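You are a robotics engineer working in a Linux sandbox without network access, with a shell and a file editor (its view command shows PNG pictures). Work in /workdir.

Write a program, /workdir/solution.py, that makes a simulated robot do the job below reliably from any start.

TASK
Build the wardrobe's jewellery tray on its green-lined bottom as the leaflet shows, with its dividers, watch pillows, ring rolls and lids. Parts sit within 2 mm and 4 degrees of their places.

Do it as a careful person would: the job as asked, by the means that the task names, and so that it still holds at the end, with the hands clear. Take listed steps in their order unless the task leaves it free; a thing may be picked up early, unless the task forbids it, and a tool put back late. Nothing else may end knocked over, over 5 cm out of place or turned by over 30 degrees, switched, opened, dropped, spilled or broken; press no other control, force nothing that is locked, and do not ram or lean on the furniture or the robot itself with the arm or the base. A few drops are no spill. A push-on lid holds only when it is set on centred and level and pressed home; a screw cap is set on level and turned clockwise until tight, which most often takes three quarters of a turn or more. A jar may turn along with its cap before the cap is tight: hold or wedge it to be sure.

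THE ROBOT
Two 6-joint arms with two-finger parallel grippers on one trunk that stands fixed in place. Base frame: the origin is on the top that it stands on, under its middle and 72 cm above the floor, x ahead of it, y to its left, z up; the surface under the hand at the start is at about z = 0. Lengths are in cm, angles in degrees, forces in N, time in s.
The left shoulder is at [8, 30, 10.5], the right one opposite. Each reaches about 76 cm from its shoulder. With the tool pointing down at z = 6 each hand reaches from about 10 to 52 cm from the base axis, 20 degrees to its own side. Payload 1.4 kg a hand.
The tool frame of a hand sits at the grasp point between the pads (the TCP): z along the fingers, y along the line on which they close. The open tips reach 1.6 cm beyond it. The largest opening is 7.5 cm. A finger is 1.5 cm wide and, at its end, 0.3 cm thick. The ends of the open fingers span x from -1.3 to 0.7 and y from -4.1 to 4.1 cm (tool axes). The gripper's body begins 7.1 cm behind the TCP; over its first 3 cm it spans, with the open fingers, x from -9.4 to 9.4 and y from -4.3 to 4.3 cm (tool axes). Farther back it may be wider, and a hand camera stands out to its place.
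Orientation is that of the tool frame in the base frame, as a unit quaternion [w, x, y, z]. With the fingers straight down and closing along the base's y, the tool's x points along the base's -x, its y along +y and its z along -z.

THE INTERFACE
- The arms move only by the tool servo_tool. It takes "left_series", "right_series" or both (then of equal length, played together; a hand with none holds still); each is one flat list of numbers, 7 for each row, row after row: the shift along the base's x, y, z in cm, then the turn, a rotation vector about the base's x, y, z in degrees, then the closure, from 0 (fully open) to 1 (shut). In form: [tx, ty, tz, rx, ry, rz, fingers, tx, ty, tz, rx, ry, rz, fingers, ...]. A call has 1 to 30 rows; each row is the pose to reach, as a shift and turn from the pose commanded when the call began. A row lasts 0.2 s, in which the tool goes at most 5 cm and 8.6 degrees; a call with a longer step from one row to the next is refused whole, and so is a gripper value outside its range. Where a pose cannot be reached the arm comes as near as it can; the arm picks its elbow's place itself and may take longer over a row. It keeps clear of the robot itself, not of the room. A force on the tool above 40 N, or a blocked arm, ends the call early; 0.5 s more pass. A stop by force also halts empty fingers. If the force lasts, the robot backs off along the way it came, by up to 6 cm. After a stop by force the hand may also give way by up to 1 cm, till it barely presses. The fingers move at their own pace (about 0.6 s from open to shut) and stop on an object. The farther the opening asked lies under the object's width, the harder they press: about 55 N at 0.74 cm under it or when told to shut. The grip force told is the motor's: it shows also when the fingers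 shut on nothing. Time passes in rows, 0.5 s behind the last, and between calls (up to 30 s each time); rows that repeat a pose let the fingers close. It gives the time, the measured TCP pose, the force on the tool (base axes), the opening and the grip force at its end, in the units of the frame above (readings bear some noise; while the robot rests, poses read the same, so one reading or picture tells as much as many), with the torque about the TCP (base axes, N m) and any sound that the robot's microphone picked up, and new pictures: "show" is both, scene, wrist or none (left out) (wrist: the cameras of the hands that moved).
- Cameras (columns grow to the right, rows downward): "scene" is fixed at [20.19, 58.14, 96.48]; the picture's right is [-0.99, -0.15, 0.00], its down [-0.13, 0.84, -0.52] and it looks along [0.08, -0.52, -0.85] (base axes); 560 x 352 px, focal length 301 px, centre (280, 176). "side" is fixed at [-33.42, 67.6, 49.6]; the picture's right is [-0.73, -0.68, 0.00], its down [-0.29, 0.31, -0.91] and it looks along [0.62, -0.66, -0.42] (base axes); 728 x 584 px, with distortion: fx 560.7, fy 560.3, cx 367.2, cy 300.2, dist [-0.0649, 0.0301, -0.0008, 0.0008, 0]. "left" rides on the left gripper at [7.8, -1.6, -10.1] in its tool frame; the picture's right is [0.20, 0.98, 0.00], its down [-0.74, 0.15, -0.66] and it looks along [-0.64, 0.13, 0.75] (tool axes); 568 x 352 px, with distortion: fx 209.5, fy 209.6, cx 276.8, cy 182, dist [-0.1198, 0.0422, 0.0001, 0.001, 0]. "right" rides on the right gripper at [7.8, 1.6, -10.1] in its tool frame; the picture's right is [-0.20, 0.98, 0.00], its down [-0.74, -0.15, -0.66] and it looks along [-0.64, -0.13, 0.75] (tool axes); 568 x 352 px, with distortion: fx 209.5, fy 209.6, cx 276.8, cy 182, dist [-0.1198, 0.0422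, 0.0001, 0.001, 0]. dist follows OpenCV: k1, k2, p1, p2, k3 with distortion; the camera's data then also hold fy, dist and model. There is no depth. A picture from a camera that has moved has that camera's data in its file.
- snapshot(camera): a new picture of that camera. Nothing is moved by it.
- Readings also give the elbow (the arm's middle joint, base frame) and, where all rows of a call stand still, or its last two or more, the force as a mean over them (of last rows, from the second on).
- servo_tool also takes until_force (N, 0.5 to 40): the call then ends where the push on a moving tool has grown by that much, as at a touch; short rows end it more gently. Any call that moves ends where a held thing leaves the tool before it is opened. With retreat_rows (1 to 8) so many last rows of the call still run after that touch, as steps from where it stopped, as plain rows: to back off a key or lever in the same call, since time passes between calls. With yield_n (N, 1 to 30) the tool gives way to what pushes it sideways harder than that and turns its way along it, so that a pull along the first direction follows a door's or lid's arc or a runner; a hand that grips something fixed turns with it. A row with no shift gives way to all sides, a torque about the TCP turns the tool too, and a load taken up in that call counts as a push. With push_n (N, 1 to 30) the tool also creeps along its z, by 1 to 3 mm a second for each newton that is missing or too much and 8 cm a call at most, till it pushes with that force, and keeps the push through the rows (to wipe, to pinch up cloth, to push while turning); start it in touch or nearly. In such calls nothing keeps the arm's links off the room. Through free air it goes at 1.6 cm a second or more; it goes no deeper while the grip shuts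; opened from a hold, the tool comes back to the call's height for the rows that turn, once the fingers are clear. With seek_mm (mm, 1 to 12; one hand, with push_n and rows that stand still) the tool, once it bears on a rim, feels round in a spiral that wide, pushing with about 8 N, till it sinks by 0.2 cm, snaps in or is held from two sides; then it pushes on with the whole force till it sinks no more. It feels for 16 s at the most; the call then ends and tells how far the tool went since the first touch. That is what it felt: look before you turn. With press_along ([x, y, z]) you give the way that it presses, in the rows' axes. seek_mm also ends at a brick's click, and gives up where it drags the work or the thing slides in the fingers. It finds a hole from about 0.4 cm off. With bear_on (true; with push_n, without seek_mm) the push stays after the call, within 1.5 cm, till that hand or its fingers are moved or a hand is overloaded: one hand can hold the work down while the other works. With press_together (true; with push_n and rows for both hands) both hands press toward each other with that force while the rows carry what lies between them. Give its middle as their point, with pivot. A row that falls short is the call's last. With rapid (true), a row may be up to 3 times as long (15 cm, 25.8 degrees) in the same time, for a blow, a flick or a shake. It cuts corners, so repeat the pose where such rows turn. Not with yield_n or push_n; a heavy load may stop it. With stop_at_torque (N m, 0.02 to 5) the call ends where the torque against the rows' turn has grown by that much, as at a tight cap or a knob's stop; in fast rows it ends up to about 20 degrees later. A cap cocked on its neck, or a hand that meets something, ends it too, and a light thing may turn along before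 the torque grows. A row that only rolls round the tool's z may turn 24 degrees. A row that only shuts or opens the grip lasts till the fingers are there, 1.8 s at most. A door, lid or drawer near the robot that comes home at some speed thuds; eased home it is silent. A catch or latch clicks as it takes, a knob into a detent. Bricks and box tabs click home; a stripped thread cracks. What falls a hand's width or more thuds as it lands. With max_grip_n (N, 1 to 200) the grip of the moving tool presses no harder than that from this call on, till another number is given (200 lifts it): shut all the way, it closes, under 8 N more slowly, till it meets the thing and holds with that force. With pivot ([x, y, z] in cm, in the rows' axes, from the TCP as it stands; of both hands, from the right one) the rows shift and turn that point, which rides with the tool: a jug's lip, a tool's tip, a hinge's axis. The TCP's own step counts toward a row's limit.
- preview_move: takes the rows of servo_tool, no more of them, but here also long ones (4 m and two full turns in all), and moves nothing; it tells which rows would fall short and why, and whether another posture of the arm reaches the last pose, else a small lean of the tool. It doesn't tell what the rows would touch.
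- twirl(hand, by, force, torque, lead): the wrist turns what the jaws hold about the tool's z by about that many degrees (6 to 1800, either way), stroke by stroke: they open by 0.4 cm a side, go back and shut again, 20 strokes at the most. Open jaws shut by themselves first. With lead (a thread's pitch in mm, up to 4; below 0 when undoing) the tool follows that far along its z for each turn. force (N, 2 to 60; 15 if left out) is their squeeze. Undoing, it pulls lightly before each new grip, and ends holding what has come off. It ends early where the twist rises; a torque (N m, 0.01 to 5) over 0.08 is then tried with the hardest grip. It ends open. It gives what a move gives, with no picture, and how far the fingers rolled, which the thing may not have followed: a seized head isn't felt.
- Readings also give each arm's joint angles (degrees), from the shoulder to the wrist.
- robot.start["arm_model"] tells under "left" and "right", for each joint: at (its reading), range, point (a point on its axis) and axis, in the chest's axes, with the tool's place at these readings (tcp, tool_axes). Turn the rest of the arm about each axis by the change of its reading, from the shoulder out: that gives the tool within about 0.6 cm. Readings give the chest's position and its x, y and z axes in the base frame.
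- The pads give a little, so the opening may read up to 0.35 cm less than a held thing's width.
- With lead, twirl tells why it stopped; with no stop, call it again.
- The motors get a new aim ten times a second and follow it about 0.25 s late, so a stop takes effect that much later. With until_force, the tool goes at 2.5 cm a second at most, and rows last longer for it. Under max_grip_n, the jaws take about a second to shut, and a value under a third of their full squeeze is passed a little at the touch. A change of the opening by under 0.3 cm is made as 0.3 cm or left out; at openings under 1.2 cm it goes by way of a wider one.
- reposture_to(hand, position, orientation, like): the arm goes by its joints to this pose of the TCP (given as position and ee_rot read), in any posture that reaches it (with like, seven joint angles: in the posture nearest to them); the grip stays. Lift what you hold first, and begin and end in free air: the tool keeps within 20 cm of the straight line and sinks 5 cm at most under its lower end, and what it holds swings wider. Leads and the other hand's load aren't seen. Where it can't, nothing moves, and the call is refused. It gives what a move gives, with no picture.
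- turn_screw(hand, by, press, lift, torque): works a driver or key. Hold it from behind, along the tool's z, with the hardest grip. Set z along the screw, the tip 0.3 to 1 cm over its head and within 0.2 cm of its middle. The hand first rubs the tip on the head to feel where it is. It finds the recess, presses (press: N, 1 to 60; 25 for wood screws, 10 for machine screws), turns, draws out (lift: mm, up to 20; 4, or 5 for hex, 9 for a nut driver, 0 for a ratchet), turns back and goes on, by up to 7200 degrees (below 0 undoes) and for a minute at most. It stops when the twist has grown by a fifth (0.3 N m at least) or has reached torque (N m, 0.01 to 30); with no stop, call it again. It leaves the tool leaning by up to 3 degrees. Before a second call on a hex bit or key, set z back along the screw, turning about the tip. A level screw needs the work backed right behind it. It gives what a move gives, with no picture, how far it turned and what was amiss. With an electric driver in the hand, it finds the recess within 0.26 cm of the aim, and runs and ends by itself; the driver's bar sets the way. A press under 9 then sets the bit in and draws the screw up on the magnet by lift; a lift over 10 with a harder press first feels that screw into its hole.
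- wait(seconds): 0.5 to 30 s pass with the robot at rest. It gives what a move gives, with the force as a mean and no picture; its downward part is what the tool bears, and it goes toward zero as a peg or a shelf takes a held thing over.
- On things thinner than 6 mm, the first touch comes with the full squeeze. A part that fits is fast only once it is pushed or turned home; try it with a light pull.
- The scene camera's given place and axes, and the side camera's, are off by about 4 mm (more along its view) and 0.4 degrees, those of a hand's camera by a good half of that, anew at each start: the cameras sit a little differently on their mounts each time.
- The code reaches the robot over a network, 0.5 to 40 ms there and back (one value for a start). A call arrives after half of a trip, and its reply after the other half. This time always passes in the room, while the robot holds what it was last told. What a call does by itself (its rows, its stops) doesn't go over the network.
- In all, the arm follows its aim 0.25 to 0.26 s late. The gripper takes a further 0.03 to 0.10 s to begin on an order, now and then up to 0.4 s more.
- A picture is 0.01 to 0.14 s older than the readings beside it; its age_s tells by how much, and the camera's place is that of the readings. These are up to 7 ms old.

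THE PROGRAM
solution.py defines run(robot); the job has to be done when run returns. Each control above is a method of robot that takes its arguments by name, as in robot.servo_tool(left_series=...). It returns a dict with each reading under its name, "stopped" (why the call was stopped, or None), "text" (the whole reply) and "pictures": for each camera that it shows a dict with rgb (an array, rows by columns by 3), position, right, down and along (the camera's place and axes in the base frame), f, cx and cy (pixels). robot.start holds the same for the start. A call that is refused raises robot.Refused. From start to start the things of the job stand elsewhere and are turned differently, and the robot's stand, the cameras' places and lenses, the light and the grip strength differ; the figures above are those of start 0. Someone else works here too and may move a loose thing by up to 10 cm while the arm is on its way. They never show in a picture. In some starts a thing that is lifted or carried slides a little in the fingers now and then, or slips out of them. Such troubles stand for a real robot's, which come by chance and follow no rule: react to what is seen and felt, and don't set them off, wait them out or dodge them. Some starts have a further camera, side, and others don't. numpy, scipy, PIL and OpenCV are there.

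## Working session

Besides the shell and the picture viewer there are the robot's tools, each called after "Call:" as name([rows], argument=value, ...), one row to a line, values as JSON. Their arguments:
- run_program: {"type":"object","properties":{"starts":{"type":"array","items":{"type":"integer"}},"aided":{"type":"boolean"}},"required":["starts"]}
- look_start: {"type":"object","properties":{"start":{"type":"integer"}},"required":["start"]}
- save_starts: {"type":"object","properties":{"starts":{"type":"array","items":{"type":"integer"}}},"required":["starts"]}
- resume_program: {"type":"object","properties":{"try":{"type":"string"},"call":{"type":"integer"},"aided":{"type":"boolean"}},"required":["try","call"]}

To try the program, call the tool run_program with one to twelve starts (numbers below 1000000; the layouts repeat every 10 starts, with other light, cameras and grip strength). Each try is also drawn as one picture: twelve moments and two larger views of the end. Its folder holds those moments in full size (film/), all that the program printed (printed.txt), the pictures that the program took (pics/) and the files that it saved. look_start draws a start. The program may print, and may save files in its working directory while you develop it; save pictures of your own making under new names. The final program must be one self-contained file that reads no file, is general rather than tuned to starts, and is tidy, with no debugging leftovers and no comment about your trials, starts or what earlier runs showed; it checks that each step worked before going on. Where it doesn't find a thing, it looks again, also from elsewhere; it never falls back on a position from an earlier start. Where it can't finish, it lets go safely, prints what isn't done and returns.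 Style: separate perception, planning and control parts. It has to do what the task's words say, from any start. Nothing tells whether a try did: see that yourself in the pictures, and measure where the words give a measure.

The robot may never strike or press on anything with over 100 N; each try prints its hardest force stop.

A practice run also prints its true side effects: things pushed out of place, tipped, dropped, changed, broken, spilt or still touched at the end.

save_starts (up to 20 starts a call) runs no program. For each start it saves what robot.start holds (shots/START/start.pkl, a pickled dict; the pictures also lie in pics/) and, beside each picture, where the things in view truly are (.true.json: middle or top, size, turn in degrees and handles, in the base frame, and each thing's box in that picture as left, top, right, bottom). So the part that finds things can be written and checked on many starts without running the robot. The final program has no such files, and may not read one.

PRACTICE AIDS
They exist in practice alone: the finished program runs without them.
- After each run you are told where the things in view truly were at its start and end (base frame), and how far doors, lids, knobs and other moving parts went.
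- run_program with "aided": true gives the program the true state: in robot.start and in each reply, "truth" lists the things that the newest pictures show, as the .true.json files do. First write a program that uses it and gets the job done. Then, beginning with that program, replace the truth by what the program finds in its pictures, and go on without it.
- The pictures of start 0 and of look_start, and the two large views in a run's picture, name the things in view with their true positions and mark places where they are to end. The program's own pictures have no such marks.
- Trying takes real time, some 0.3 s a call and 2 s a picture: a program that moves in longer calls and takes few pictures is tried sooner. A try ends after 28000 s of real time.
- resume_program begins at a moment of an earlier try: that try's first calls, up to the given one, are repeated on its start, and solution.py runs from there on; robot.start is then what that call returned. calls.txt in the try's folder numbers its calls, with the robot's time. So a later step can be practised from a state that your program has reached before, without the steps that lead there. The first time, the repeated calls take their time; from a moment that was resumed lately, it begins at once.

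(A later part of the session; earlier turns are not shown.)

Call:
run_program(starts=[190,191,192,193,194,195,196,197,198,199])

```text
start 190: the program ran to its end; ended at 1113 s after 462 calls; force stops 0; side effects: none; picture: runs/053_start190/film.png
truly, at the start (base frame, cm): lined tray bottom middle [24.9, -1.6, 1.2], turned -160.0 degrees; long tray wall middle [22.2, 34.3, 3.2], turned -83.0 degrees; short tray wall middle [27.6, -24.2, 3.2], turned -179.0 degrees; long divider middle [31.1, 35.4, 2.7], turned -83.0 degrees; short divider middle [27.7, -33.2, 2.7], turned 1.0 degrees; watch pillow middle [55.3, 31.2, 1.9], turned -100.0 degrees; ring roll middle [29.1, -53.5, 1.6], turned -97.0 degrees; cell lid middle [42.7, -24.0, 1.3], turned -95.0 degrees; long tray wall middle [26.6, 34.9, 3.2], turned 97.0 degrees; short tray wall middle [27.6, -28.7, 3.2], turned 1.0 degrees; long divider middle [35.6, 36.0, 2.7], turned -83.0 degrees; short divider middle [27.7, -37.7, 2.7], turned 1.0 degrees; watch pillow middle [53.1, 7.4, 1.9], turned 46.0 degrees; ring roll middle [34.7, -51.8, 1.6], turned -85.0 degrees; cell lid middle [41.3, -45.9, 1.3], turned 100.0 degrees; long board holder middle [28.9, 35.1, 1.1], turned -83.0 degrees
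truly, at the end (base frame, cm): lined tray bottom middle [24.8, -1.6, 1.2], turned -160.0 degrees; long tray wall middle [21.7, 6.8, 3.5], turned -160.0 degrees; short tray wall middle [13.1, -5.8, 3.5], turned -70.0 degrees; long divider middle [25.8, -4.3, 3.0], turned -160.0 degrees; short divider middle [20.8, -3.0, 3.0], turned 110.0 degrees; watch pillow middle [17.0, -4.3, 3.1], turned 20.0 degrees; ring roll middle [25.2, -2.8, 2.8], turned 21.0 degrees; cell lid middle [26.8, -7.0, 5.5], turned -160.0 degrees; long tray wall middle [27.9, -9.9, 3.5], turned 20.0 degrees; short tray wall middle [36.5, 2.6, 3.5], turned 110.0 degrees; long divider middle [23.8, 1.2, 3.0], turned -160.0 degrees; short divider middle [28.8, -0.1, 3.0], turned 110.0 degrees; watch pillow middle [32.6, 1.2, 3.1], turned 20.0 degrees; ring roll middle [24.5, -0.3, 2.8], turned 20.0 degrees; cell lid middle [22.7, 3.9, 5.5], turned -160.0 degrees; long board holder middle [28.7, 35.1, 1.1], turned -84.0 degrees
The tray is built.

start 191: the program ran to its end; ended at 1124 s after 467 calls; force stops 0; side effects: none; picture: runs/053_start191/film.png
truly, at the start (base frame, cm): lined tray bottom middle [32.5, -9.0, 1.2], turned -176.0 degrees; long tray wall middle [24.7, 20.0, 3.2], turned -97.0 degrees; short tray wall middle [30.7, -38.5, 3.2], turned 177.0 degrees; long divider middle [33.6, 18.9, 2.7], turned -97.0 degrees; short divider middle [30.3, -47.5, 2.7], turned -3.0 degrees; watch pillow middle [59.2, 19.2, 1.9], turned 81.0 degrees; ring roll middle [12.1, -47.8, 1.6], turned -161.0 degrees; cell lid middle [45.0, -41.1, 1.3], turned -83.0 degrees; long tray wall middle [12.0, 5.3, 2.3], turned 72.0 degrees; short tray wall middle [30.5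, -43.0, 3.2], turned -3.0 degrees; long divider middle [38.1, 18.3, 2.7], turned -97.0 degrees; short divider middle [30.1, -52.0, 2.7], turned -3.0 degrees; watch pillow middle [57.3, 7.8, 1.9], turned -148.0 degrees; ring roll middle [13.1, -59.1, 1.6], turned -105.0 degrees; cell lid middle [25.4, -68.8, 1.3], turned 177.0 degrees; long board holder middle [31.4, 19.1, 1.1], turned -97.0 degrees
truly, at the end (base frame, cm): lined tray bottom middle [32.5, -9.0, 1.2], turned -176.0 degrees; long tray wall middle [33.1, -17.9, 3.5], turned 4.0 degrees; short tray wall middle [20.1, -9.8, 3.5], turned -86.0 degrees; long divider middle [32.2, -6.1, 3.0], turned 4.0 degrees; short divider middle [28.3, -9.3, 3.0], turned 94.0 degrees; watch pillow middle [40.7, -8.4, 3.1], turned 4.0 degrees; ring roll middle [32.6, -10.3, 2.8], turned 4.0 degrees; cell lid middle [32.8, -14.8, 5.5], turned 4.0 degrees; long tray wall middle [31.8, -0.1, 3.5], turned -176.0 degrees; short tray wall middle [44.8, -8.1, 3.5], turned 94.0 degrees; long divider middle [32.6, -11.9, 3.0], turned 4.0 degrees; short divider middle [36.7, -8.7, 3.0], turned 94.0 degrees; watch pillow middle [24.3, -9.5, 3.1], turned -176.0 degrees; ring roll middle [32.4, -7.7, 2.8], turned 4.0 degrees; cell lid middle [32.0, -3.2, 5.5], turned -176.0 degrees; short board holder middle [30.4, -45.2, 1.1], turned -93.0 degrees
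The tray is built.

start 192: the program ran to its end; ended at 1165 s after 484 calls; force stops 0; side effects: none; picture: runs/053_start192/film.png
truly, at the start (base frame, cm): lined tray bottom middle [31.7, 13.2, 1.2], turned -93.0 degrees; long tray wall middle [15.1, 46.5, 2.3], turned -77.0 degrees; short tray wall middle [26.5, -7.1, 3.2], turned 180.0 degrees; long divider middle [36.6, 50.1, 2.7], turned -89.0 degrees; short divider middle [26.5, -16.1, 2.7], turned 0.0 degrees; watch pillow middle [62.9, 34.3, 1.9], turned 74.0 degrees; ring roll middle [12.5, 10.3, 1.6], turned -11.0 degrees; cell lid middle [55.6, 21.5, 1.3], turned -67.0 degrees; long tray wall middle [32.1, 50.0, 3.2], turned 91.0 degrees; short tray wall middle [26.5, -11.6, 3.2], turned 0.0 degrees; long divider middle [41.1, 50.2, 2.7], turned -89.0 degrees; short divider middle [26.5, -20.6, 2.7], turned 0.0 degrees; watch pillow middle [47.8, 32.7, 1.9], turned -19.0 degrees; ring roll middle [20.8, -29.8, 1.6], turned -95.0 degrees; cell lid middle [57.0, 9.9, 1.3], turned 91.0 degrees; long board holder middle [34.4, 50.0, 1.1], turned -89.0 degrees
truly, at the end (base frame, cm): lined tray bottom middle [31.7, 13.2, 1.2], turned -93.0 degrees; long tray wall middle [40.6, 12.7, 3.5], turned 87.0 degrees; short tray wall middle [32.4, 25.6, 3.5], turned 177.0 degrees; long divider middle [28.7, 13.4, 3.0], turned 87.0 degrees; short divider middle [31.9, 17.4, 3.0], turned 177.0 degrees; watch pillow middle [31.1, 5.1, 3.1], turned 86.0 degrees; ring roll middle [30.4, 13.3, 2.8], turned -93.0 degrees; cell lid middle [25.8, 13.5, 5.5], turned -93.0 degrees; long tray wall middle [22.8, 13.7, 3.5], turned -93.0 degrees; short tray wall middle [30.9, 0.8, 3.5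], turned -3.0 degrees; long divider middle [34.5, 13.0, 3.0], turned 87.0 degrees; short divider middle [31.4, 9.0, 3.0], turned -3.0 degrees; watch pillow middle [32.1, 21.4, 3.1], turned -92.0 degrees; ring roll middle [33.0, 13.2, 2.8], turned -93.0 degrees; cell lid middle [37.5, 12.8, 5.5], turned 87.0 degrees; long board holder middle [34.3, 50.0, 1.1], turned -89.0 degrees
truly, parts that move: brown sample box right back ear turns from 90 (shut) to 0 (open) degrees: 0 at the start, 0 to 0 on the way, 0 at the end; brown sample box right lid wing turns from 90 (shut) to 0 (open) degrees: 0 at the start, 0 to 0 on the way, 0 at the end
Trouble: the lid is not where it was.
The tray is built.

start 193: the program ran to its end; ended at 1065 s after 447 calls; force stops 0; side effects: none; picture: runs/053_start193/film.png
truly, at the start (base frame, cm): lined tray bottom middle [28.9, -22.8, 1.2], turned -91.0 degrees; long tray wall middle [55.6, 9.7, 2.3], turned -87.0 degrees; short tray wall middle [22.4, -45.0, 3.2], turned -171.0 degrees; long divider middle [19.7, 9.1, 2.7], turned -102.0 degrees; short divider middle [23.8, -53.9, 2.7], turned 9.0 degrees; watch pillow middle [41.3, 14.2, 1.9], turned 116.0 degrees; ring roll middle [3.1, -48.2, 1.6], turned -49.0 degrees; cell lid middle [47.7, -25.2, 1.3], turned 75.0 degrees; long tray wall middle [15.3, 10.1, 3.2], turned 78.0 degrees; short tray wall middle [23.1, -49.5, 3.2], turned 9.0 degrees; long divider middle [24.1, 8.2, 2.7], turned -102.0 degrees; short divider middle [24.5, -58.3, 2.7], turned 9.0 degrees; watch pillow middle [4.6, -10.7, 1.9], turned 170.0 degrees; ring roll middle [24.2, -71.1, 1.6], turned -33.0 degrees; cell lid middle [37.6, -45.4, 1.3], turned -86.0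 degrees; short board holder middle [23.5, -51.7, 1.1], turned -81.0 degrees
truly, at the end (base frame, cm): lined tray bottom middle [28.9, -22.8, 1.2], turned -91.0 degrees; long tray wall middle [20.0, -22.7, 3.5], turned -91.0 degrees; short tray wall middle [29.0, -10.4, 3.5], turned 179.0 degrees; long divider middle [31.8, -22.9, 3.0], turned -91.0 degrees; short divider middle [28.8, -27.0, 3.0], turned -1.0 degrees; watch pillow middle [28.9, -31.0, 3.1], turned -91.0 degrees; ring roll middle [30.2, -22.8, 2.8], turned 89.0 degrees; cell lid middle [23.1, -22.7, 5.5], turned 89.0 degrees; long tray wall middle [37.8, -23.0, 3.5], turned 89.0 degrees; short tray wall middle [28.7, -35.2, 3.5], turned -1.0 degrees; long divider middle [26.0, -22.8, 3.0], turned -91.0 degrees; short divider middle [28.9, -18.6, 3.0], turned -1.0 degrees; watch pillow middle [29.0, -14.5, 3.1], turned -91.0 degrees; ring roll middle [27.7, -22.7, 2.8], turned 89.0 degrees; cell lid middle [34.7, -23.0, 5.5], turned -91.0 degrees; short board holder middle [23.4, -51.5, 1.1], turned -81.0 degrees
The tray is built.

start 194: the program ran to its end; ended at 2758 s after 796 calls; force stops 0; side effects: none; picture: runs/053_start194/film.png
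truly, at the start (base frame, cm): lined tray bottom middle [48.2, 24.6, 1.2], turned -169.0 degrees; long tray wall middle [14.0, 55.0, 3.2], turned -85.0 degrees; short tray wall middle [30.7, 2.2, 3.2], turned 176.0 degrees; long divider middle [23.0, 55.7, 2.7], turned -85.0 degrees; short divider middle [30.0, -6.7, 2.7], turned -4.0 degrees; watch pillow middle [37.9, 64.1, 1.9], turned 127.0 degrees; ring roll middle [28.4, -19.5, 1.6], turned 148.0 degrees; cell lid middle [14.1, 1.4, 1.3], turned 105.0 degrees; long tray wall middle [18.5, 55.3, 3.2], turned 95.0 degrees; short tray wall middle [30.3, -2.2, 3.2], turned -4.0 degrees; long divider middle [27.5, 56.1, 2.7], turned -85.0 degrees; short divider middle [29.7, -11.2, 2.7], turned -4.0 degrees; watch pillow middle [15.2, 19.8, 1.9], turned 97.0 degrees; ring roll middle [31.5, -27.4, 1.6], turned 20.0 degrees; cell lid middle [42.8, -10.1, 1.3], turned -93.0 degrees; leaflet middle [59.9, -10.0, 11.8], turned -90.0 degrees
truly, at the end (base frame, cm): lined tray bottom middle [48.2, 24.6, 1.2], turned -169.0 degrees; long tray wall middle [14.0, 55.0, 3.2], turned -85.0 degrees; short tray wall middle [30.7, 2.2, 3.2], turned 176.0 degrees; long divider middle [23.0, 55.7, 2.7], turned -85.0 degrees; short divider middle [30.0, -6.7, 2.7], turned -4.0 degrees; watch pillow middle [37.9, 64.1, 1.9], turned 127.0 degrees; ring roll middle [28.4, -19.5, 1.6], turned 148.0 degrees; cell lid middle [14.1, 1.4, 1.3], turned 105.0 degrees; long tray wall middle [18.5, 55.3, 3.2], turned 95.0 degrees; short tray wall middle [30.3, -2.2, 3.2], turned -4.0 degrees; long divider middle [27.5, 56.1, 2.7], turned -85.0 degrees; short divider middle [29.7, -11.2, 2.7], turned -4.0 degrees; watch pillow middle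 [15.2, 19.8, 1.9], turned 97.0 degrees; ring roll middle [31.5, -27.4, 1.6], turned 20.0 degrees; cell lid middle [42.8, -10.1, 1.3], turned -93.0 degrees; long board holder middle [20.7, 55.5, 1.1], turned -85.0 degrees
Trouble: a long wall is missing.
Trouble: a long wall is missing.
Trouble: a long wall is missing.
Trouble: a long wall is missing.
Trouble: a long wall is missing.
Trouble: a long wall is missing.
Trouble: a long wall is missing.
Trouble: a long wall is missing.
Trouble: a long wall is missing.
Trouble: a long wall is missing.
Trouble: a long wall is missing.
Trouble: a long wall is missing.
Trouble: a long wall is missing.
Trouble: a long wall is missing.
Trouble: a long wall is missing.
Trouble: a long wall is missing.
Trouble: a long wall is missing.
Trouble: a long wall is missing.
Trouble: a long wall is missing.
Trouble: a long wall is missing.
Trouble: a long wall is missing.
Trouble: a long wall is missing.
Trouble: a long wall is missing.
Trouble: a long wall is missing.
Trouble: a long wall is missing.
Trouble: a long wall is missing.
Not in place: long wall, long wall, short wall, short wall, long divider, long divider, short divider, short divider, ring roll, ring roll, watch pillow, watch pillow, lid, lid.

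start 195: the program ran to its end; ended at 1235 s after 513 calls; force stops 0; side effects: none; picture: runs/053_start195/film.png
truly, at the start (base frame, cm): lined tray bottom middle [31.9, 22.5, 1.2], turned -91.0 degrees; long tray wall middle [22.3, 54.4, 3.2], turned -87.0 degrees; short tray wall middle [36.0, -2.6, 3.2], turned 154.0 degrees; long divider middle [31.2, 54.9, 2.7], turned -87.0 degrees; short divider middle [32.0, -10.7, 2.7], turned -26.0 degrees; watch pillow middle [56.2, 55.5, 1.9], turned -123.0 degrees; ring roll middle [16.1, 16.5, 1.6], turned -71.0 degrees; cell lid middle [54.0, 25.8, 1.3], turned 145.0 degrees; long tray wall middle [5.8, 53.2, 2.3], turned 45.0 degrees; short tray wall middle [34.0, -6.6, 3.2], turned -26.0 degrees; long divider middle [35.7, 55.1, 2.7], turned -87.0 degrees; short divider middle [30.1, -14.7, 2.7], turned -26.0 degrees; watch pillow middle [53.5, 35.9, 1.9], turned -76.0 degrees; ring roll middle [21.2, -26.4, 1.6], turned 171.0 degrees; cell lid middle [41.5, -28.6, 1.3], turned 71.0 degrees; short board holder middle [33.0, -8.6, 1.1], turned -116.0 degrees
truly, at the end (base frame, cm): lined tray bottom middle [31.9, 22.5, 1.2], turned -91.0 degrees; long tray wall middle [40.8, 22.3, 3.5], turned 89.0 degrees; short tray wall middle [32.1, 34.9, 3.5], turned 179.0 degrees; long divider middle [34.9, 22.4, 3.0], turned 89.0 degrees; short divider middle [32.0, 26.7, 3.0], turned -1.0 degrees; watch pillow middle [31.9, 14.3, 3.1], turned 89.0 degrees; ring roll middle [33.2, 22.4, 2.8], turned -91.0 degrees; cell lid middle [26.2, 22.6, 5.5], turned 88.0 degrees; long tray wall middle [23.0, 22.6, 3.5], turned -91.0 degrees; short tray wall middle [31.8, 10.1, 3.5], turned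 -1.0 degrees; long divider middle [29.1, 22.5, 3.0], turned 89.0 degrees; short divider middle [31.9, 18.3, 3.0], turned -1.0 degrees; watch pillow middle [32.0, 30.6, 3.1], turned -91.0 degrees; ring roll middle [30.6, 22.4, 2.8], turned 89.0 degrees; cell lid middle [37.8, 22.5, 5.5], turned -91.0 degrees; long board holder middle [28.9, 54.7, 1.1], turned -87.0 degrees
The tray is built.

start 196: the program ran to its end; ended at 1328 s after 541 calls; force stops 0; side effects: none; picture: runs/053_start196/film.png
truly, at the start (base frame, cm): lined tray bottom middle [33.1, 22.5, 1.2], turned -90.0 degrees; long tray wall middle [4.0, 63.7, 0.6], turned -107.0 degrees; short tray wall middle [18.2, -0.2, 3.2], turned -162.0 degrees; long divider middle [17.1, 53.4, 2.7], turned -113.0 degrees; short divider middle [20.9, -8.8, 2.7], turned 18.0 degrees; watch pillow middle [51.7, 55.1, 1.9], turned 94.0 degrees; ring roll middle [7.6, 14.4, 1.6], turned -151.0 degrees; cell lid middle [44.7, 2.5, 1.3], turned -92.0 degrees; long tray wall middle [13.0, 55.2, 3.2], turned 67.0 degrees; short tray wall middle [19.6, -4.5, 3.2], turned 18.0 degrees; long divider middle [21.3, 51.7, 2.7], turned -113.0 degrees; short divider middle [22.3, -13.1, 2.7], turned 18.0 degrees; watch pillow middle [49.8, 42.2, 1.9], turned 2.0 degrees; ring roll middle [40.4, -23.4, 1.6], turned -69.0 degrees; cell lid middle [36.0, -8.7, 1.3], turned -77.0 degrees; short board holder middle [20.2, -6.7, 1.1], turned -72.0 degrees
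truly, at the end (base frame, cm): lined tray bottom middle [33.1, 22.5, 1.2], turned -90.0 degrees; long tray wall middle [42.0, 22.5, 3.5], turned 90.0 degrees; short tray wall middle [33.0, 35.0, 3.5], turned 180.0 degrees; long divider middle [35.9, 22.5, 3.0], turned 90.0 degrees; short divider middle [33.0, 26.7, 3.0], turned 180.0 degrees; watch pillow middle [32.9, 30.8, 3.1], turned 90.0 degrees; ring roll middle [34.3, 22.6, 2.8], turned 90.0 degrees; cell lid middle [27.2, 22.5, 5.5], turned -90.0 degrees; long tray wall middle [24.1, 22.6, 3.5], turned -90.0 degrees; short tray wall middle [33.0, 10.2, 3.5], turned 0.0 degrees; long divider middle [30.1, 22.5, 3.0], turned 90.0 degrees; short divider middle [33.0, 18.4, 3.0], turned 180.0 degrees; watch pillow middle [33.0, 14.4, 3.1], turned -91.0 degrees; ring roll middle [31.8, 22.5, 2.8], turned 90.0 degrees; cell lid middle [38.8, 22.5, 5.5], turned 90.0 degrees; long board holder middle [15.3, 54.2, 1.1], turned -113.0 degrees
The tray is built.

start 197: the program ran to its end; ended at 1352 s after 582 calls; force stops 0; side effects: none; picture: runs/053_start197/film.png
truly, at the start (base frame, cm): lined tray bottom middle [40.6, 27.2, 1.2], turned 5.0 degrees; long tray wall middle [24.4, 55.3, 3.2], turned -91.0 degrees; short tray wall middle [30.1, 2.6, 3.2], turned -177.0 degrees; long divider middle [33.4, 55.2, 2.7], turned -91.0 degrees; short divider middle [30.5, -6.4, 2.7], turned 3.0 degrees; watch pillow middle [47.4, 43.9, 1.9], turned -162.0 degrees; ring roll middle [12.5, 7.3, 1.6], turned -129.0 degrees; cell lid middle [43.5, 3.0, 1.3], turned -90.0 degrees; long tray wall middle [4.4, 46.9, 2.3], turned 143.0 degrees; short tray wall middle [30.3, -1.9, 3.2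], turned 3.0 degrees; long divider middle [37.9, 55.1, 2.7], turned -91.0 degrees; short divider middle [30.7, -10.9, 2.7], turned 3.0 degrees; watch pillow middle [57.0, 56.4, 1.9], turned -31.0 degrees; ring roll middle [28.3, -30.1, 1.6], turned -122.0 degrees; cell lid middle [34.6, -21.2, 1.3], turned -179.0 degrees; long board holder middle [31.2, 55.2, 1.1], turned -91.0 degrees
truly, at the end (base frame, cm): lined tray bottom middle [38.3, 25.6, 1.2], turned 6.0 degrees; long tray wall middle [37.3, 34.5, 3.5], turned -174.0 degrees; short tray wall middle [26.0, 24.3, 3.5], turned -84.0 degrees; long divider middle [38.0, 28.6, 3.0], turned -174.0 degrees; short divider middle [34.1, 25.2, 3.0], turned -84.0 degrees; watch pillow middle [30.2, 24.8, 3.1], turned -174.0 degrees; ring roll middle [38.2, 26.9, 2.8], turned 6.0 degrees; cell lid middle [37.7, 31.4, 5.5], turned -174.0 degrees; long tray wall middle [39.3, 16.8, 3.5], turned 6.0 degrees; short tray wall middle [50.6, 27.1, 3.5], turned 96.0 degrees; long divider middle [38.6, 22.8, 3.0], turned -174.0 degrees; short divider middle [42.5, 26.2, 3.0], turned -84.0 degrees; watch pillow middle [46.5, 26.7, 3.1], turned 6.0 degrees; ring roll middle [38.4, 24.4, 2.8], turned 6.0 degrees; cell lid middle [39.0, 20.0, 5.5], turned -173.0 degrees; long board holder middle [31.1, 55.2, 1.1], turned -91.0 degrees
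The tray is built.

start 198: the program ran to its end; ended at 1173 s after 508 calls; force stops 0; side effects: none; picture: runs/053_start198/film.png
truly, at the start (base frame, cm): lined tray bottom middle [26.5, 22.7, 1.2], turned 86.0 degrees; long tray wall middle [8.7, 52.5, 2.3], turned 55.0 degrees; short tray wall middle [25.9, 2.3, 3.2], turned -176.0 degrees; long divider middle [31.0, 56.9, 2.7], turned -98.0 degrees; short divider middle [26.4, -6.7, 2.7], turned 4.0 degrees; watch pillow middle [43.2, 55.2, 1.9], turned -92.0 degrees; ring roll middle [30.9, -23.0, 1.6], turned -39.0 degrees; cell lid middle [43.5, 3.0, 1.3], turned -90.0 degrees; long tray wall middle [53.4, 37.3, 2.3], turned 96.0 degrees; short tray wall middle [26.2, -2.2, 3.2], turned 4.0 degrees; long divider middle [35.4, 56.2, 2.7], turned -98.0 degrees; short divider middle [26.7, -11.2, 2.7], turned 4.0 degrees; watch pillow middle [60.9, 51.3, 1.9], turned -114.0 degrees; ring roll middle [41.9, -28.8, 1.6], turned -38.0 degrees; cell lid middle [43.4, -10.5, 1.3], turned -96.0 degrees; long board holder middle [28.7, 57.2, 1.1], turned -98.0 degrees
truly, at the end (base frame, cm): lined tray bottom middle [26.5, 22.7, 1.2], turned 86.0 degrees; long tray wall middle [35.4, 22.1, 3.5], turned 86.0 degrees; short tray wall middle [27.4, 35.1, 3.5], turned 176.0 degrees; long divider middle [29.5, 22.5, 3.0], turned 86.0 degrees; short divider middle [26.3, 18.5, 3.0], turned -4.0 degrees; watch pillow middle [26.0, 14.5, 3.1], turned 86.0 degrees; ring roll middle [27.9, 22.6, 2.8], turned 86.0 degrees; cell lid middle [32.3, 22.3, 5.5], turned -94.0 degrees; long tray wall middle [17.6, 23.4, 3.5], turned -94.0 degrees; short tray wall middle [25.7, 10.3, 3.5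], turned -4.0 degrees; long divider middle [23.7, 22.9, 3.0], turned 86.0 degrees; short divider middle [26.9, 26.9, 3.0], turned 176.0 degrees; watch pillow middle [27.2, 31.0, 3.1], turned -94.0 degrees; ring roll middle [25.3, 22.8, 2.8], turned 86.0 degrees; cell lid middle [20.7, 23.2, 5.5], turned -94.0 degrees; long board holder middle [28.7, 57.2, 1.1], turned -98.0 degrees
truly, parts that move: brown sample box right back ear turns from 90 (shut) to 0 (open) degrees: 0 at the start, 0 to 0 on the way, 0 at the end
The tray is built.

start 199: the program ran to its end; ended at 1336 s after 572 calls; force stops 0; side effects: none; picture: runs/053_start199/film.png
truly, at the start (base frame, cm): lined tray bottom middle [29.0, 20.0, 1.2], turned 10.0 degrees; long tray wall middle [18.8, 54.4, 3.2], turned -86.0 degrees; short tray wall middle [23.7, -7.1, 3.2], turned 158.0 degrees; long divider middle [27.8, 55.1, 2.7], turned -86.0 degrees; short divider middle [20.2, -15.4, 2.7], turned -22.0 degrees; watch pillow middle [44.2, 57.1, 1.9], turned 3.0 degrees; ring roll middle [23.7, -33.7, 1.6], turned -156.0 degrees; cell lid middle [38.7, -2.1, 1.3], turned -90.0 degrees; long tray wall middle [1.6, 49.1, 2.3], turned 73.0 degrees; short tray wall middle [21.9, -11.2, 3.2], turned -22.0 degrees; long divider middle [32.3, 55.4, 2.7], turned -86.0 degrees; short divider middle [18.5, -19.6, 2.7], turned -22.0 degrees; watch pillow middle [49.4, 38.7, 1.9], turned 69.0 degrees; ring roll middle [36.7, -23.7, 1.6], turned 46.0 degrees; cell lid middle [38.6, -12.0, 1.3], turned -92.0 degrees; leaflet middle [56.3, -17.4, 11.8], turned -93.0 degrees
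truly, at the end (base frame, cm): lined tray bottom middle [28.9, 20.0, 1.2], turned 10.0 degrees; long tray wall middle [30.5, 11.2, 3.5], turned 10.0 degrees; short tray wall middle [41.1, 22.3, 3.5], turned 100.0 degrees; long divider middle [29.4, 17.2, 3.0], turned -170.0 degrees; short divider middle [24.8, 19.3, 3.0], turned -80.0 degrees; watch pillow middle [37.1, 21.5, 3.1], turned 10.0 degrees; ring roll middle [28.7, 21.3, 2.8], turned 10.0 degrees; cell lid middle [27.9, 25.8, 5.5], turned -170.0 degrees; long tray wall middle [27.3, 28.8, 3.5], turned -170.0 degrees; short tray wall middle [16.7, 17.9, 3.5], turned -80.0 degrees; long divider middle [28.4, 22.9, 3.0], turned -170.0 degrees; short divider middle [33.0, 20.8, 3.0], turned -80.0 degrees; watch pillow middle [20.8, 18.6, 3.1], turned 10.0 degrees; ring roll middle [29.2, 18.8, 2.8], turned -170.0 degrees; cell lid middle [29.9, 14.3, 5.5], turned 10.0 degrees; long board holder middle [25.5, 54.9, 1.1], turned -86.0 degrees
truly, parts that move: brown sample box right lid wing turns from 90 (shut) to 0 (open) degrees: 0 at the start, 0 to 0 on the way, 0 at the end
The tray is built.
```

```bash
cd /workdir; ls runs/053_start194/pics | head -60; ls runs/053_start194/pics | wc -l; head -60 runs/053_start194/calls.txt | cut -c1-150
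```

```text
000_left.json
000_left.png
000_right.json
000_right.png
000_scene.json
000_scene.png
000_side.json
000_side.png
006_scene.json
006_scene.png
007_side.json
007_side.png
010_left.json
010_left.png
012_left.json
012_left.png
015_left.json
015_left.png
017_left.json
017_left.png
021_right.json
021_right.png
024_right.json
024_right.png
026_right.json
026_right.png
032_left.json
032_left.png
034_left.json
034_left.png
037_left.json
037_left.png
043_right.json
043_right.png
045_right.json
045_right.png
049_right.json
049_right.png
060_left.json
060_left.png
062_left.json
062_left.png
065_left.json
065_left.png
067_scene.json
067_scene.png
068_side.json
068_side.png
071_left.json
071_left.png
073_left.json
073_left.png
075_left.json
075_left.png
080_right.json
080_right.png
084_right.json
084_right.png
086_right.json
086_right.png
588
1 2.8 s servo_tool
2 4.9 s servo_tool
3 8.3 s servo_tool
4 11.6 s servo_tool
5 11.7 s snapshot
6 11.8 s snapshot
7 18.9 s servo_tool
8 19.0 s snapshot
9 22.5 s servo_tool
10 22.5 s snapshot
11 25.8 s servo_tool
12 25.8 s snapshot
13 28.7 s servo_tool
14 28.7 s snapshot
15 32.4 s servo_tool
16 37.0 s servo_tool
17 37.0 s snapshot
18 40.5 s servo_tool
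19 40.5 s snapshot
20 43.8 s servo_tool
21 43.9 s snapshot
22 77.6 s servo_tool
23 82.4 s servo_tool
24 85.3 s servo_tool
25 85.4 s snapshot
26 88.9 s servo_tool
27 88.9 s snapshot
28 92.2 s servo_tool
29 92.3 s snapshot
30 97.5 s servo_tool
31 100.1 s servo_tool
32 104.3 s servo_tool
33 104.3 s snapshot
34 109.4 s servo_tool
35 109.4 s snapshot
36 114.3 s servo_tool
37 117.5 s servo_tool
38 117.5 s snapshot
39 137.0 s servo_tool
40 138.3 s servo_tool
41 139.5 s servo_tool
42 146.1 s servo_tool
43 151.0 s servo_tool
44 155.4 s servo_tool
45 157.1 s servo_tool
46 157.1 s snapshot
47 160.8 s servo_tool
48 160.9 s snapshot
49 164.6 s servo_tool
50 164.6 s snapshot
51 169.7 s servo_tool
52 169.7 s snapshot
53 169.8 s snapshot
54 185.7 s servo_tool
55 185.7 s snapshot
56 190.0 s servo_tool
57 190.0 s snapshot
58 192.3 s servo_tool
59 192.4 s snapshot
60 195.8 s servo_tool
```

View /workdir/runs/053_start194/film.png

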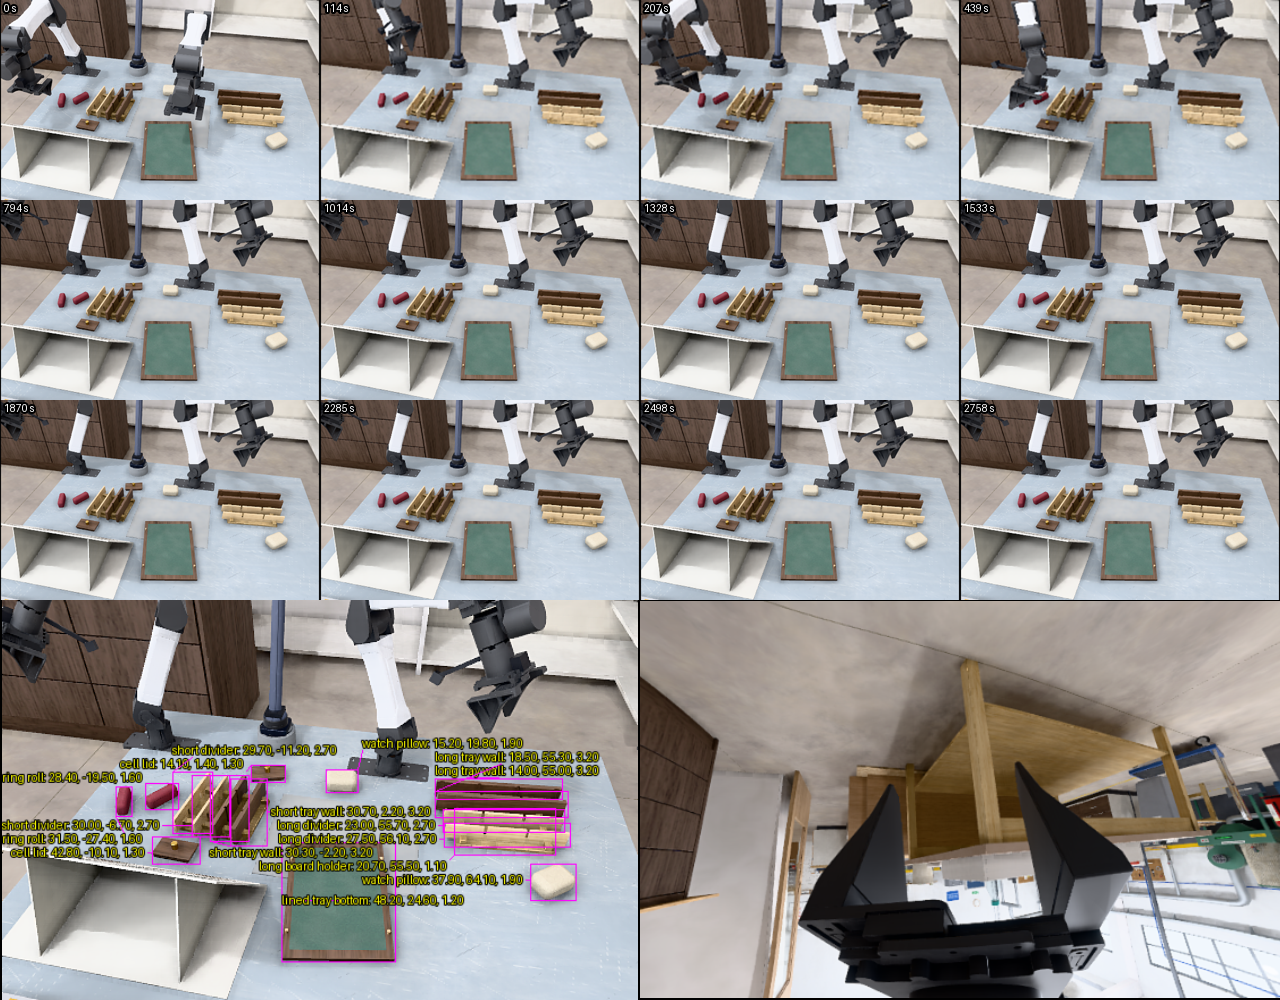

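```bash
cd /workdir; cat src/40_finder.py
```

```text
# ======================================================================================
# Perception: finding things anywhere on the table
# ======================================================================================

CELL = .5
CELLS = np.dstack(np.mgrid[-20:90:CELL, -95:95:CELL])

# How dark the leaflet's print is, from 0 to 9, in rows from its top.
LEAFLET_PRINT = '''
    43333233223210000000  31112211112100110001  35875136531544215542  32464134521345112441
    22222212322121200000  24665256642565300000  22343223422334100000  11137653111127666300
    11278977111127887400  22223452212126666311'''.split()


def cell_values(chart, points):
    index = np.rint((points[..., :2] - CELLS[0, 0]) / CELL).astype(int)
    return chart[tuple(np.moveaxis(np.clip(index, 0, np.array(chart.shape) - 1), -1, 0))]


def blend(views, images, z=0, normal=(0, 0, 1)):
    """Sums an image of each view over the cells at a height; close views along a normal count
    most."""
    points, total = np.dstack([CELLS, np.full(CELLS.shape[:2], z)]), 0
    for view, image in zip(views, images):
        rays = view.pose[:3, 3] - points
        weight = view.shows(points) * view.focal[0] * (rays @ normal) / (rays ** 2).sum(2)
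        total = total + np.maximum(weight, 0)[..., None] * sample(image, view.project(points)[0])
    return total


def find_table(views):
    """The cells within the table's outline, and those where its cool, bare top shows."""
    images = [np.dstack([view.materials[..., TABLE] * (view.warmth < .06),
                         1 - view.materials[..., UNKNOWN]]) for view in views]
    cool, seen = cv2.split(blend(views, images))
    bare = ndimage.binary_opening(cool > .6 * seen + .1, iterations=3)
    bare = ndimage.binary_propagation(bare & (np.abs(CELLS - (25, 0)) < (30, 45)).all(2), mask=bare)
    spans = []
    for counts in (bare.sum(1), (bare & (CELLS[..., X] < 50)).sum(0)):
        wide = counts > .4 * counts.max()
        spans.append((wide.cumsum() > 2) & (wide[::-1].cumsum()[::-1] > 2))
    return np.outer(*spans), bare & np.outer(*spans)


def find_leaflet(views, table):
    """The pose, facing the robot, in which the leaflet's print best matches the views, or None."""
    ink = np.array([list(row) for row in LEAFLET_PRINT], float)
    ink = (ink - ink.mean()) / ink.std() / ink.size
    width, depth, height = SHAPES[LEAFLET].size
    images = [np.dstack([np.minimum(view.light, 1), np.ones_like(view.light)]) for view in views]
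    cells, yaws = CELLS[::2, ::2][table[::2, ::2]], np.arange(-135, -44, 3)
    sums = np.zeros((3, len(yaws), len(cells)))
    for row, z in zip(ink, height * (1 - (np.arange(len(ink)) + .5) / len(ink))):
        light, seen = cv2.split(cv2.GaussianBlur(blend(views, images, z, (-.77, 0, .64)),
                                                 (0, 0), 1.5))
        chart = (light + .15) / (seen + .2)
        spots = grid(width * ((np.arange(len(row)) + .5) / len(row) - .5),
                     [.837 * z - depth / 2], [0])
        for index, yaw in enumerate(yaws):
            values = cell_values(chart, cells[:, None] + apply(turn(Z, yaw), spots)[:, :2])
            sums[:, index] += (values @ row, values.sum(1) / ink.size,
                               (values ** 2).sum(1) / ink.size)
    score = -sums[0] / np.sqrt(sums[2] - sums[1] ** 2 + .003)
    index, cell = np.unravel_index(score.argmax(), score.shape)
    return flat(*cells[cell], 0, yaws[index]) if score.max() > .5 else None


@cache
def probes(shape, count):
    """Rows of point, normal times area, and material, spread evenly over a thing's faces."""
    faces, rows = shape.size.prod() / shape.size, []
    for axis, sign in itertools.product(range(3), (-1, 1)):
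        number = int(count / 2 * (.85 * faces[axis] / faces.sum() + .05))
        shares = np.full((number, 3), .5)
        shares[:, np.arange(3) != axis] = \
            np.c_[np.arange(number) / number + .5 / number, np.arange(number) * .618034 + .3] % 1
        normal = sign * np.eye(3)[axis]
        eye = shape.middle + 3e3 * normal
        rays = shape.low + shares * shape.size - eye
        depth, thing, material, _ = cast(eye, rays, alone(shape, np.eye(4)))
        rows.append(np.c_[eye + depth[:, None] * rays,
                          np.tile(faces[axis] / number * normal, (number, 1)),
                          material][thing == 0])
    return np.random.default_rng(0).permutation(np.vstack(rows))


class Witness:
    """What one view shows that the known things do not account for; the view's pose may be off
    by some slack, in pixels."""
    STRIDE = 2

    def __init__(self, view, table, bodies, slack):
        self.view, self.eye, uv = view, view.pose[:3, 3], view.pixels(self.STRIDE)
        self.width, self.rays = uv.shape[1], view.rays(uv).astype(np.float32)
        odds = sample(view.materials, uv)
        seen = odds @ LOOKS
        seen[..., CREAM] += (1 - odds.sum(2)) * (sample(view.warmth[..., None], uv)[..., 0] > .12)
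        nearby = ndimage.maximum_filter(seen, (1 + slack, 1 + slack, 1))
        self.seen, self.nearby = (np.float16(a).reshape(len(self.rays), -1) for a in (seen, nearby))
        self.depth = self.eye[Z] / np.maximum(-self.rays[:, Z], .01)
        on_table = cell_values(table, self.eye + self.depth[:, None] * self.rays)
        self.expected = np.where(on_table, TABLE, UNKNOWN)
        self.depth[~view.clear[tuple(uv.reshape(-1, 2).astype(int).T[::-1])]] = 0
        self.include(bodies)

    def include(self, bodies):
        """Takes further things as known. Then reckons for each pixel what speaks for each material
        being there, what speaks against it, and whether the pixel can tell."""
        for body in bodies:
            depth, _, material, _ = cast(self.eye, self.rays, alone(body.shape, body.pose))
            front = (material >= 0) & (depth < self.depth)
            self.depth[front], self.expected[front] = depth[front], material[front]
        explained = np.take_along_axis(self.seen, self.expected[:, None], 1)
        pro = (.7 * self.seen + .3 * self.nearby) * (1 - .7 * explained)
        contra = (1 - self.nearby) * (.3 + 2.7 * explained)
        tells = (self.expected[:, None] != np.arange(UNKNOWN + 1)) \
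            & (self.expected[:, None] != UNKNOWN)
        self.gains = np.stack([pro * tells, contra * tells, tells], -1).astype(np.float16)

    def gain(self, points, materials):
        """The gains at points, less where the view is coarse and none where they are hidden."""
        uv, depth = self.view.project(points)
        u, v = np.moveaxis(
            (np.clip(uv, 0, self.view.size - 2) / self.STRIDE + .25).astype(int), -1, 0)
        pixel = v * self.width + u
        shows = self.view.inside(uv, 2) & (depth > 2) & (depth < self.depth[pixel] + .5)
        sharpness = np.minimum(1, self.view.focal[0] / np.maximum(depth, 2) / 6)
        return self.gains[pixel, materials] * (shows * sharpness)[..., None]


SEATED, AT_REST, TUMBLED = range(3)     # how a thing may lie


class Search:
    """Seeks the pose in which one more thing of a kind explains the most of some views."""

    def __init__(self, kind, shape, how, witnesses, rng):
        self.kind, self.shape, self.how, self.witnesses, self.rng = kind, shape, how, witnesses, rng
        self.probes = probes(shape, 600 if how == SEATED else 200).astype(np.float32)
        if how == SEATED:       # in a holder or the tray, parts hide all but each other's tops
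            self.probes = self.probes[(self.probes[:, Z] > shape.high[Z] - 1)
                                      | (self.probes[:, 5] > 0)]

    def gains(self, poses, which=slice(None)):
        """For each pose the areas in all views that speak for it, against it, and that can tell."""
        rows, total = self.probes[which], np.zeros((len(poses), 3))
        points = apply_each(poses.astype(np.float32), rows[:, :3])
        middles = apply_each(poses, self.shape.middle[None])[:, 0]
        for witness in self.witnesses:
            uv, depth = witness.view.project(middles)
            near = np.flatnonzero(witness.view.inside(uv, -60) & (depth > 2))
            rays = witness.eye - middles[near]
            rays = (rays[:, None] @ poses[near, :3, :3])[:, 0] / norm(rays, axis=1)[:, None]
            area = np.maximum(rays @ rows[:, 3:6].T, 0) * np.where(rows[:, 6] == BRASS, 6, 1)
            total[near] += (area[:, None]
                            @ witness.gain(points[near], rows[:, 6].astype(int)))[:, 0]
        return total

    def scatter(self, rest, table, count=3000):
        """Poses like a given one, slid and turned to where the thing's colour is unexplained."""
        core = self.shape.solids[{BOTTOM: 1, LID: -1}.get(self.kind, 0)]
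        cells = CELLS[::2, ::2][table[::2, ::2]]
        points = np.c_[cells, np.full(len(cells), apply(rest, core.cloud)[:, Z].mean())]
        pro, contra, _ = sum(witness.gain(points, core.material) for witness in self.witnesses).T
        anchors = cells[pro > .5 * contra + .2]
        if not len(anchors):
            return []
        poses = np.tile(rest, (count, 1, 1))
        poses[:, X, 3] += core.high[X] * self.rng.uniform(-.6, .6, count)
        poses = turn(Z, self.rng.uniform(0, 360, count)) @ poses
        poses[:, :2, 3] += self.rng.choice(anchors, count)
        return poses

    def climb(self, poses, spread):
        """Improves the best poses by ever smaller random steps, keeping ever fewer of them."""
        poses = poses[np.argsort(self.gains(poses, slice(40)) @ (-1, .15, 0))[:64]]
        for scale, kept in zip(np.geomspace(1, .08, 10), (48, 32, 16, 12, 8, 6, 4, 3, 2, 1)):
            steps = scale * np.array(spread) * self.rng.normal(size=(len(poses), 9 + 60 // kept, 6))
            steps[:, 0] = 0
            tried = (poses @ pose(self.shape.middle))[:, None].repeat(steps.shape[1], 1)
            turns = Rotation.from_rotvec(steps[..., 3:].reshape(-1, 3), degrees=True).as_matrix()
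            tried[..., :3, :3] = turns.reshape(len(poses), -1, 3, 3) @ tried[..., :3, :3]
            tried[..., :3, 3] += steps[..., :3]
            tried = tried @ pose(-self.shape.middle)
            gain = self.gains(tried.reshape(-1, 4, 4), slice(90 if kept > 10 else None))
            gain = gain.reshape(len(poses), -1, 3) @ (1, -min(1, .25 / scale), 0)
            poses = tried[np.arange(len(poses)), gain.argmax(1)][np.argsort(-gain.max(1))[:kept]]
        return poses[0]

    def match(self, T):
        pro, contra, most = self.gains(T[None])[0]
        if self.kind == LID \
                and self.gains(T[None], self.probes[:, 6] == BRASS)[0] @ (1, 0, -.25) < 0:
            pro = 0
        return Match(pro - contra, most, T)


# A pose, the area that it explains in all views, and the most that it could.
Match = namedtuple('Match', 'gain most pose')


def rests(kind):
    """The poses in which a thing may rest over the origin."""
    size = SHAPES[kind].size
    on_side = shift(z=size[Y] / 2) @ turn(X, 90) @ shift(z=-size[Z] / 2)
    if kind in BOARDS + CUSHIONS:
        return [np.eye(4), on_side]
    return [shift(z=.2 * (kind == BOTTOM))]


def other_rests(body):
    """The poses in which a loose cushion might rest instead, with much the same outline."""
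    return [flat(*body.middle[:2], 0, heading(body.pose)) @ rest for rest in rests(body.kind)
            if body.kind in CUSHIONS and not body.parent
            and is_upright(rest) != is_upright(body.pose)]


def ways_round(shape):
    """The four half turns, or none, that leave a thing's outline as it is."""
    about = pose(shape.middle)
    return [np.eye(4)] + [about @ turn(axis, 180) @ inv(about) for axis in (Z, X, Y)]


def like_before(body, T):
    """Of the poses that look like T, the one that is upright and heads as the body did."""
    ways = ways_round(body.shape)[:4 if body.kind in BOARDS + CUSHIONS else 2]
    return max((T @ way for way in ways),
               key=lambda W: 3 * is_upright(W) + W[:3, X] @ body.value[:3, X])


def mark_evidence(body, T, view, others):
    """How much a view speaks for a board's grooves, notches and holes being where they are in
    pose T: they should look different from the wood beside them."""
    points, normals = apply(T, MARKS[body.kind][:, :3]), MARKS[body.kind][:, 3:] @ T[:3, :3].T
    inward = -np.sign(MARKS[body.kind][:, :1]) * T[:3, X]
    rays = view.pose[:3, 3] - points
    lines = points[:, None] + np.array([-.2, 0, .2, 1.3, 1.7])[:, None] * inward[:, None]
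    uv, depth = view.project(lines)
    scene = Scene([(b.shape, b.pose) for b in others] + view.robot.things, view.robot.balls)
    free = cast(view.pose[:3, 3], -rays, scene)[0] > .98
    facing = np.clip((rays * normals).sum(1) / norm(rays, axis=1) - .2, 0, .5)
    weight = free * view.inside(uv).all(1) * (depth.min(1) > 2) * facing \
        * np.clip(norm(uv[:, 3] - uv[:, 1], axis=1) / 1.3 - 2, 0, 8)
    colours = sample(view.rgb, uv) + 8
    beside = colours[:, 3:].mean(1, keepdims=True)
    contrast = (norm(colours[:, :3] - beside, axis=2) / norm(beside, axis=2)).max(1)
    return weight @ (np.minimum(contrast, .45) - .2)


class Finder:
    """Keeps the tracker's list of things complete and true."""

    LANDMARKS = (BOTTOM, *CUSHIONS, *HOLDERS)

    def __init__(self, tracker):
        self.tracker, self.rng = tracker, np.random.default_rng(0)
        self.table = self.bare_table = None

    def within(self, reach):
        """The table's cells that are no farther than this from an arm's base."""
        return self.table & np.any([norm(CELLS - base[:2], axis=2) < reach
                                    for base in self.tracker.bases], 0)

    def reserve(self, shape, T):
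        """No longer offers the table round a shape in a pose for setting things down."""
        cells = np.dstack([CELLS, np.full(CELLS.shape[:2], T[Z, 3])])
        self.bare_table = self.bare_table & (shape.distance(apply(inv(T), cells)) > 3)

    def witnesses(self, views, rough=False):
        return [Witness(view, self.within(72), self.tracker.resting,
                        14 if rough and view.camera in SIDES else 2) for view in views]

    def overlaps(self, shape, T, how):
        """Whether a shape in a pose would stand in the way of a known thing."""
        core = apply(T, shape.middle + .7 * (shape.skin - shape.middle))
        sole = core * (1, 1, 0) + (0, 0, max(0, apply(T, shape.skin)[:, Z].min()) + .3)
        points = np.vstack([core, sole]) if how == AT_REST else core
        return core[:, Z].min() < -.4 or any(
            how != SEATED and body.shape.distance(apply(inv(body.pose), points)).min() < -.25
            or body.kind in PLACES and shape.distance(apply(inv(T), body.middle)) < .3
            for body in self.tracker.bodies)

    def starts(self, search):
        """Groups of poses from which to seek a thing, and how far to stray from them."""
        kind, length = search.kind, search.shape.size[X]
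        if search.how == SEATED:
            poses = [holder.pose @ shift(0, y, SLOT_FLOOR) for y in SLOTS
                     for holder in self.tracker.all(HELD_IN.get(kind))]
            poses += [tray.pose @ place
                      for tray in self.tracker.all(BOTTOM) for place in PLACES[kind]]
            free = [T for T in poses if not self.overlaps(search.shape, T, SEATED)]
            return [np.array(free)], (.3, .3, 0, 0, 0, 1)
        slide, swing = 1 + length / 20, 3 + 100 / length
        if search.how == AT_REST:
            return [search.scatter(rest, self.within(62)) for rest in rests(kind)], \
                (slide, slide, 0, 0, 0, swing)
        tumbled = rests(kind) + [shift(z=2) @ turn(X, 160)] * (kind == LID)
        return [search.scatter(shift(z=z) @ rest, self.within(62)) for rest in tumbled
                for z in (1, 3, 5)], (slide, slide, 1, 2 * swing, 2 * swing, swing)

    def locate(self, search):
        """The best match from each group of starts."""
        groups, spread = self.starts(search) if self.tracker.lost(search.kind) else ([], None)
        return [search.match(search.climb(poses, spread)) for poses in groups if len(poses)]

    def merit(self, search, match):
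        """How much a match is to be preferred to others; nothing if it does not convince."""
        size = search.shape.size
        least = 2 if search.how == SEATED else .25 * size.prod() / size.min()
        if match.gain < max(least, .4 * match.most) \
                or self.overlaps(search.shape, match.pose, search.how):
            return 0
        return match.gain ** 2 / match.most * (1.1 if is_upright(match.pose) else 1) \
            * (.7 if search.how == TUMBLED else 1)

    def find(self, views, kinds, hows, rough=False):
        """Looks for the lost things of some kinds. Takes the best match of all first, and seeks
        anew wherever that has explained what another match was drawn to."""
        witnesses = self.witnesses(views, rough) if self.tracker.lost(*kinds) else []
        searches = [Search(kind, self.tracker.whole(kind), how, witnesses, self.rng)
                    for kind in kinds for how in hows]
        found = {search: self.locate(search) for search in searches}
        while options := [(merit, search, match) for search in searches for match in found[search]
                          if (merit := self.merit(search, match))]:
            _, best, match = max(options, key=lambda option: option[0])
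            body, doubt = self.tracker.lost(best.kind)[0], 1 if rough else .4
            uneven = .2 if best.kind == BOTTOM else \
                {SEATED: .03, AT_REST: .1, TUMBLED: .6}[best.how]
            swing = 6 if best.kind in HOLDERS else doubt * (3 + 50 / body.shape.size[X])
            self.tracker.put(body, like_before(body, match.pose),
                             (doubt, doubt, uneven, 5 * uneven, 5 * uneven, swing))
            for witness in witnesses:
                witness.include(filter(body.includes, self.tracker.resting))
            for search in searches:
                if search.kind == best.kind or search.how == SEATED and best.kind in BOARDS or any(
                        search.match(old.pose).gain < old.gain - .1 * old.most
                        for old in found[search]):
                    found[search] = self.locate(search)

    def turn_right(self, body, views):
        """Turns a board's model to the way round that its marks have shown so far. It takes more
        to believe a standing board upside down, or a fallen one turned end for end. Tells whether
        that is another way than before."""
        ways, others = ways_round(body.shape), [b for b in self.tracker.resting if b is not body]
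        body.evidence += [sum(mark_evidence(body, body.pose @ way, view, others) for view in views)
                          for way in ways]
        doubts = (0, .1, 4, 4) if is_upright(body.pose) else (0, .6, .1, .6)
        best = (body.evidence - doubts).argmax()
        body.value, body.evidence = body.value @ ways[best], body.evidence[np.arange(4) ^ best]
        return best > 0

    def glance(self, views):
        """Finds the table and the leaflet on it."""
        self.table, self.bare_table = find_table(views)
        if (T := find_leaflet(views, self.table)) is not None:
            self.tracker.put(next(b for b in self.tracker.stock if b.kind == LEAFLET), T,
                             np.zeros(6))

    def first_look(self, views):
        """Finds some landmarks roughly, only to set the cameras right by them."""
        self.glance(views)
        self.find(views, self.LANDMARKS, [AT_REST], rough=True)
        self.tracker.review(views)
        for body in self.tracker.bodies:
            self.tracker.lose(body)
        self.glance(views)

    def sift(self, views, least):
        """Fits everything to the views, and loses the things of whose edges less than a share
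        shows. Tells whether there were any. A cushion's edges do not show in its cell."""
        tracker, support = self.tracker, self.tracker.review(views)
        for body in tracker.resting:
            seen = joint_support(support, body)
            share = .3 if body.kind in HOLDERS else least
            missing = max(seen.expected * (share - seen.share),
                          seen.expected_along * (share - .15 - seen.share_along))
            if missing > 4 and (body.kind not in CUSHIONS or tracker.seat_of(body) is None):
                tracker.lose(body)
        return len(tracker.bodies) < len(support)

    def take_stock(self, views, hows):
        """Looks for all things that are lost, and again for those that then fit badly. At first,
        boards are sooner believed to stand in a slot or a seat."""
        unsure = self.tracker.lost(*BOARDS)
        for least, seated in ((.6, BOARDS), (.5, ()), (.4, ())):
            if self.tracker.lost(*self.LANDMARKS):
                self.find(views, (BOTTOM, *HOLDERS), [AT_REST])
                self.find(views, CUSHIONS, [SEATED, *hows])
                self.tracker.review(views)
            self.find(views, seated, [SEATED])
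            self.find(views, (*BOARDS, LID), [SEATED, *hows])
            if not self.sift(views, least):
                break
        for body in unsure:
            if body.known:
                self.turn_right(body, views)
```

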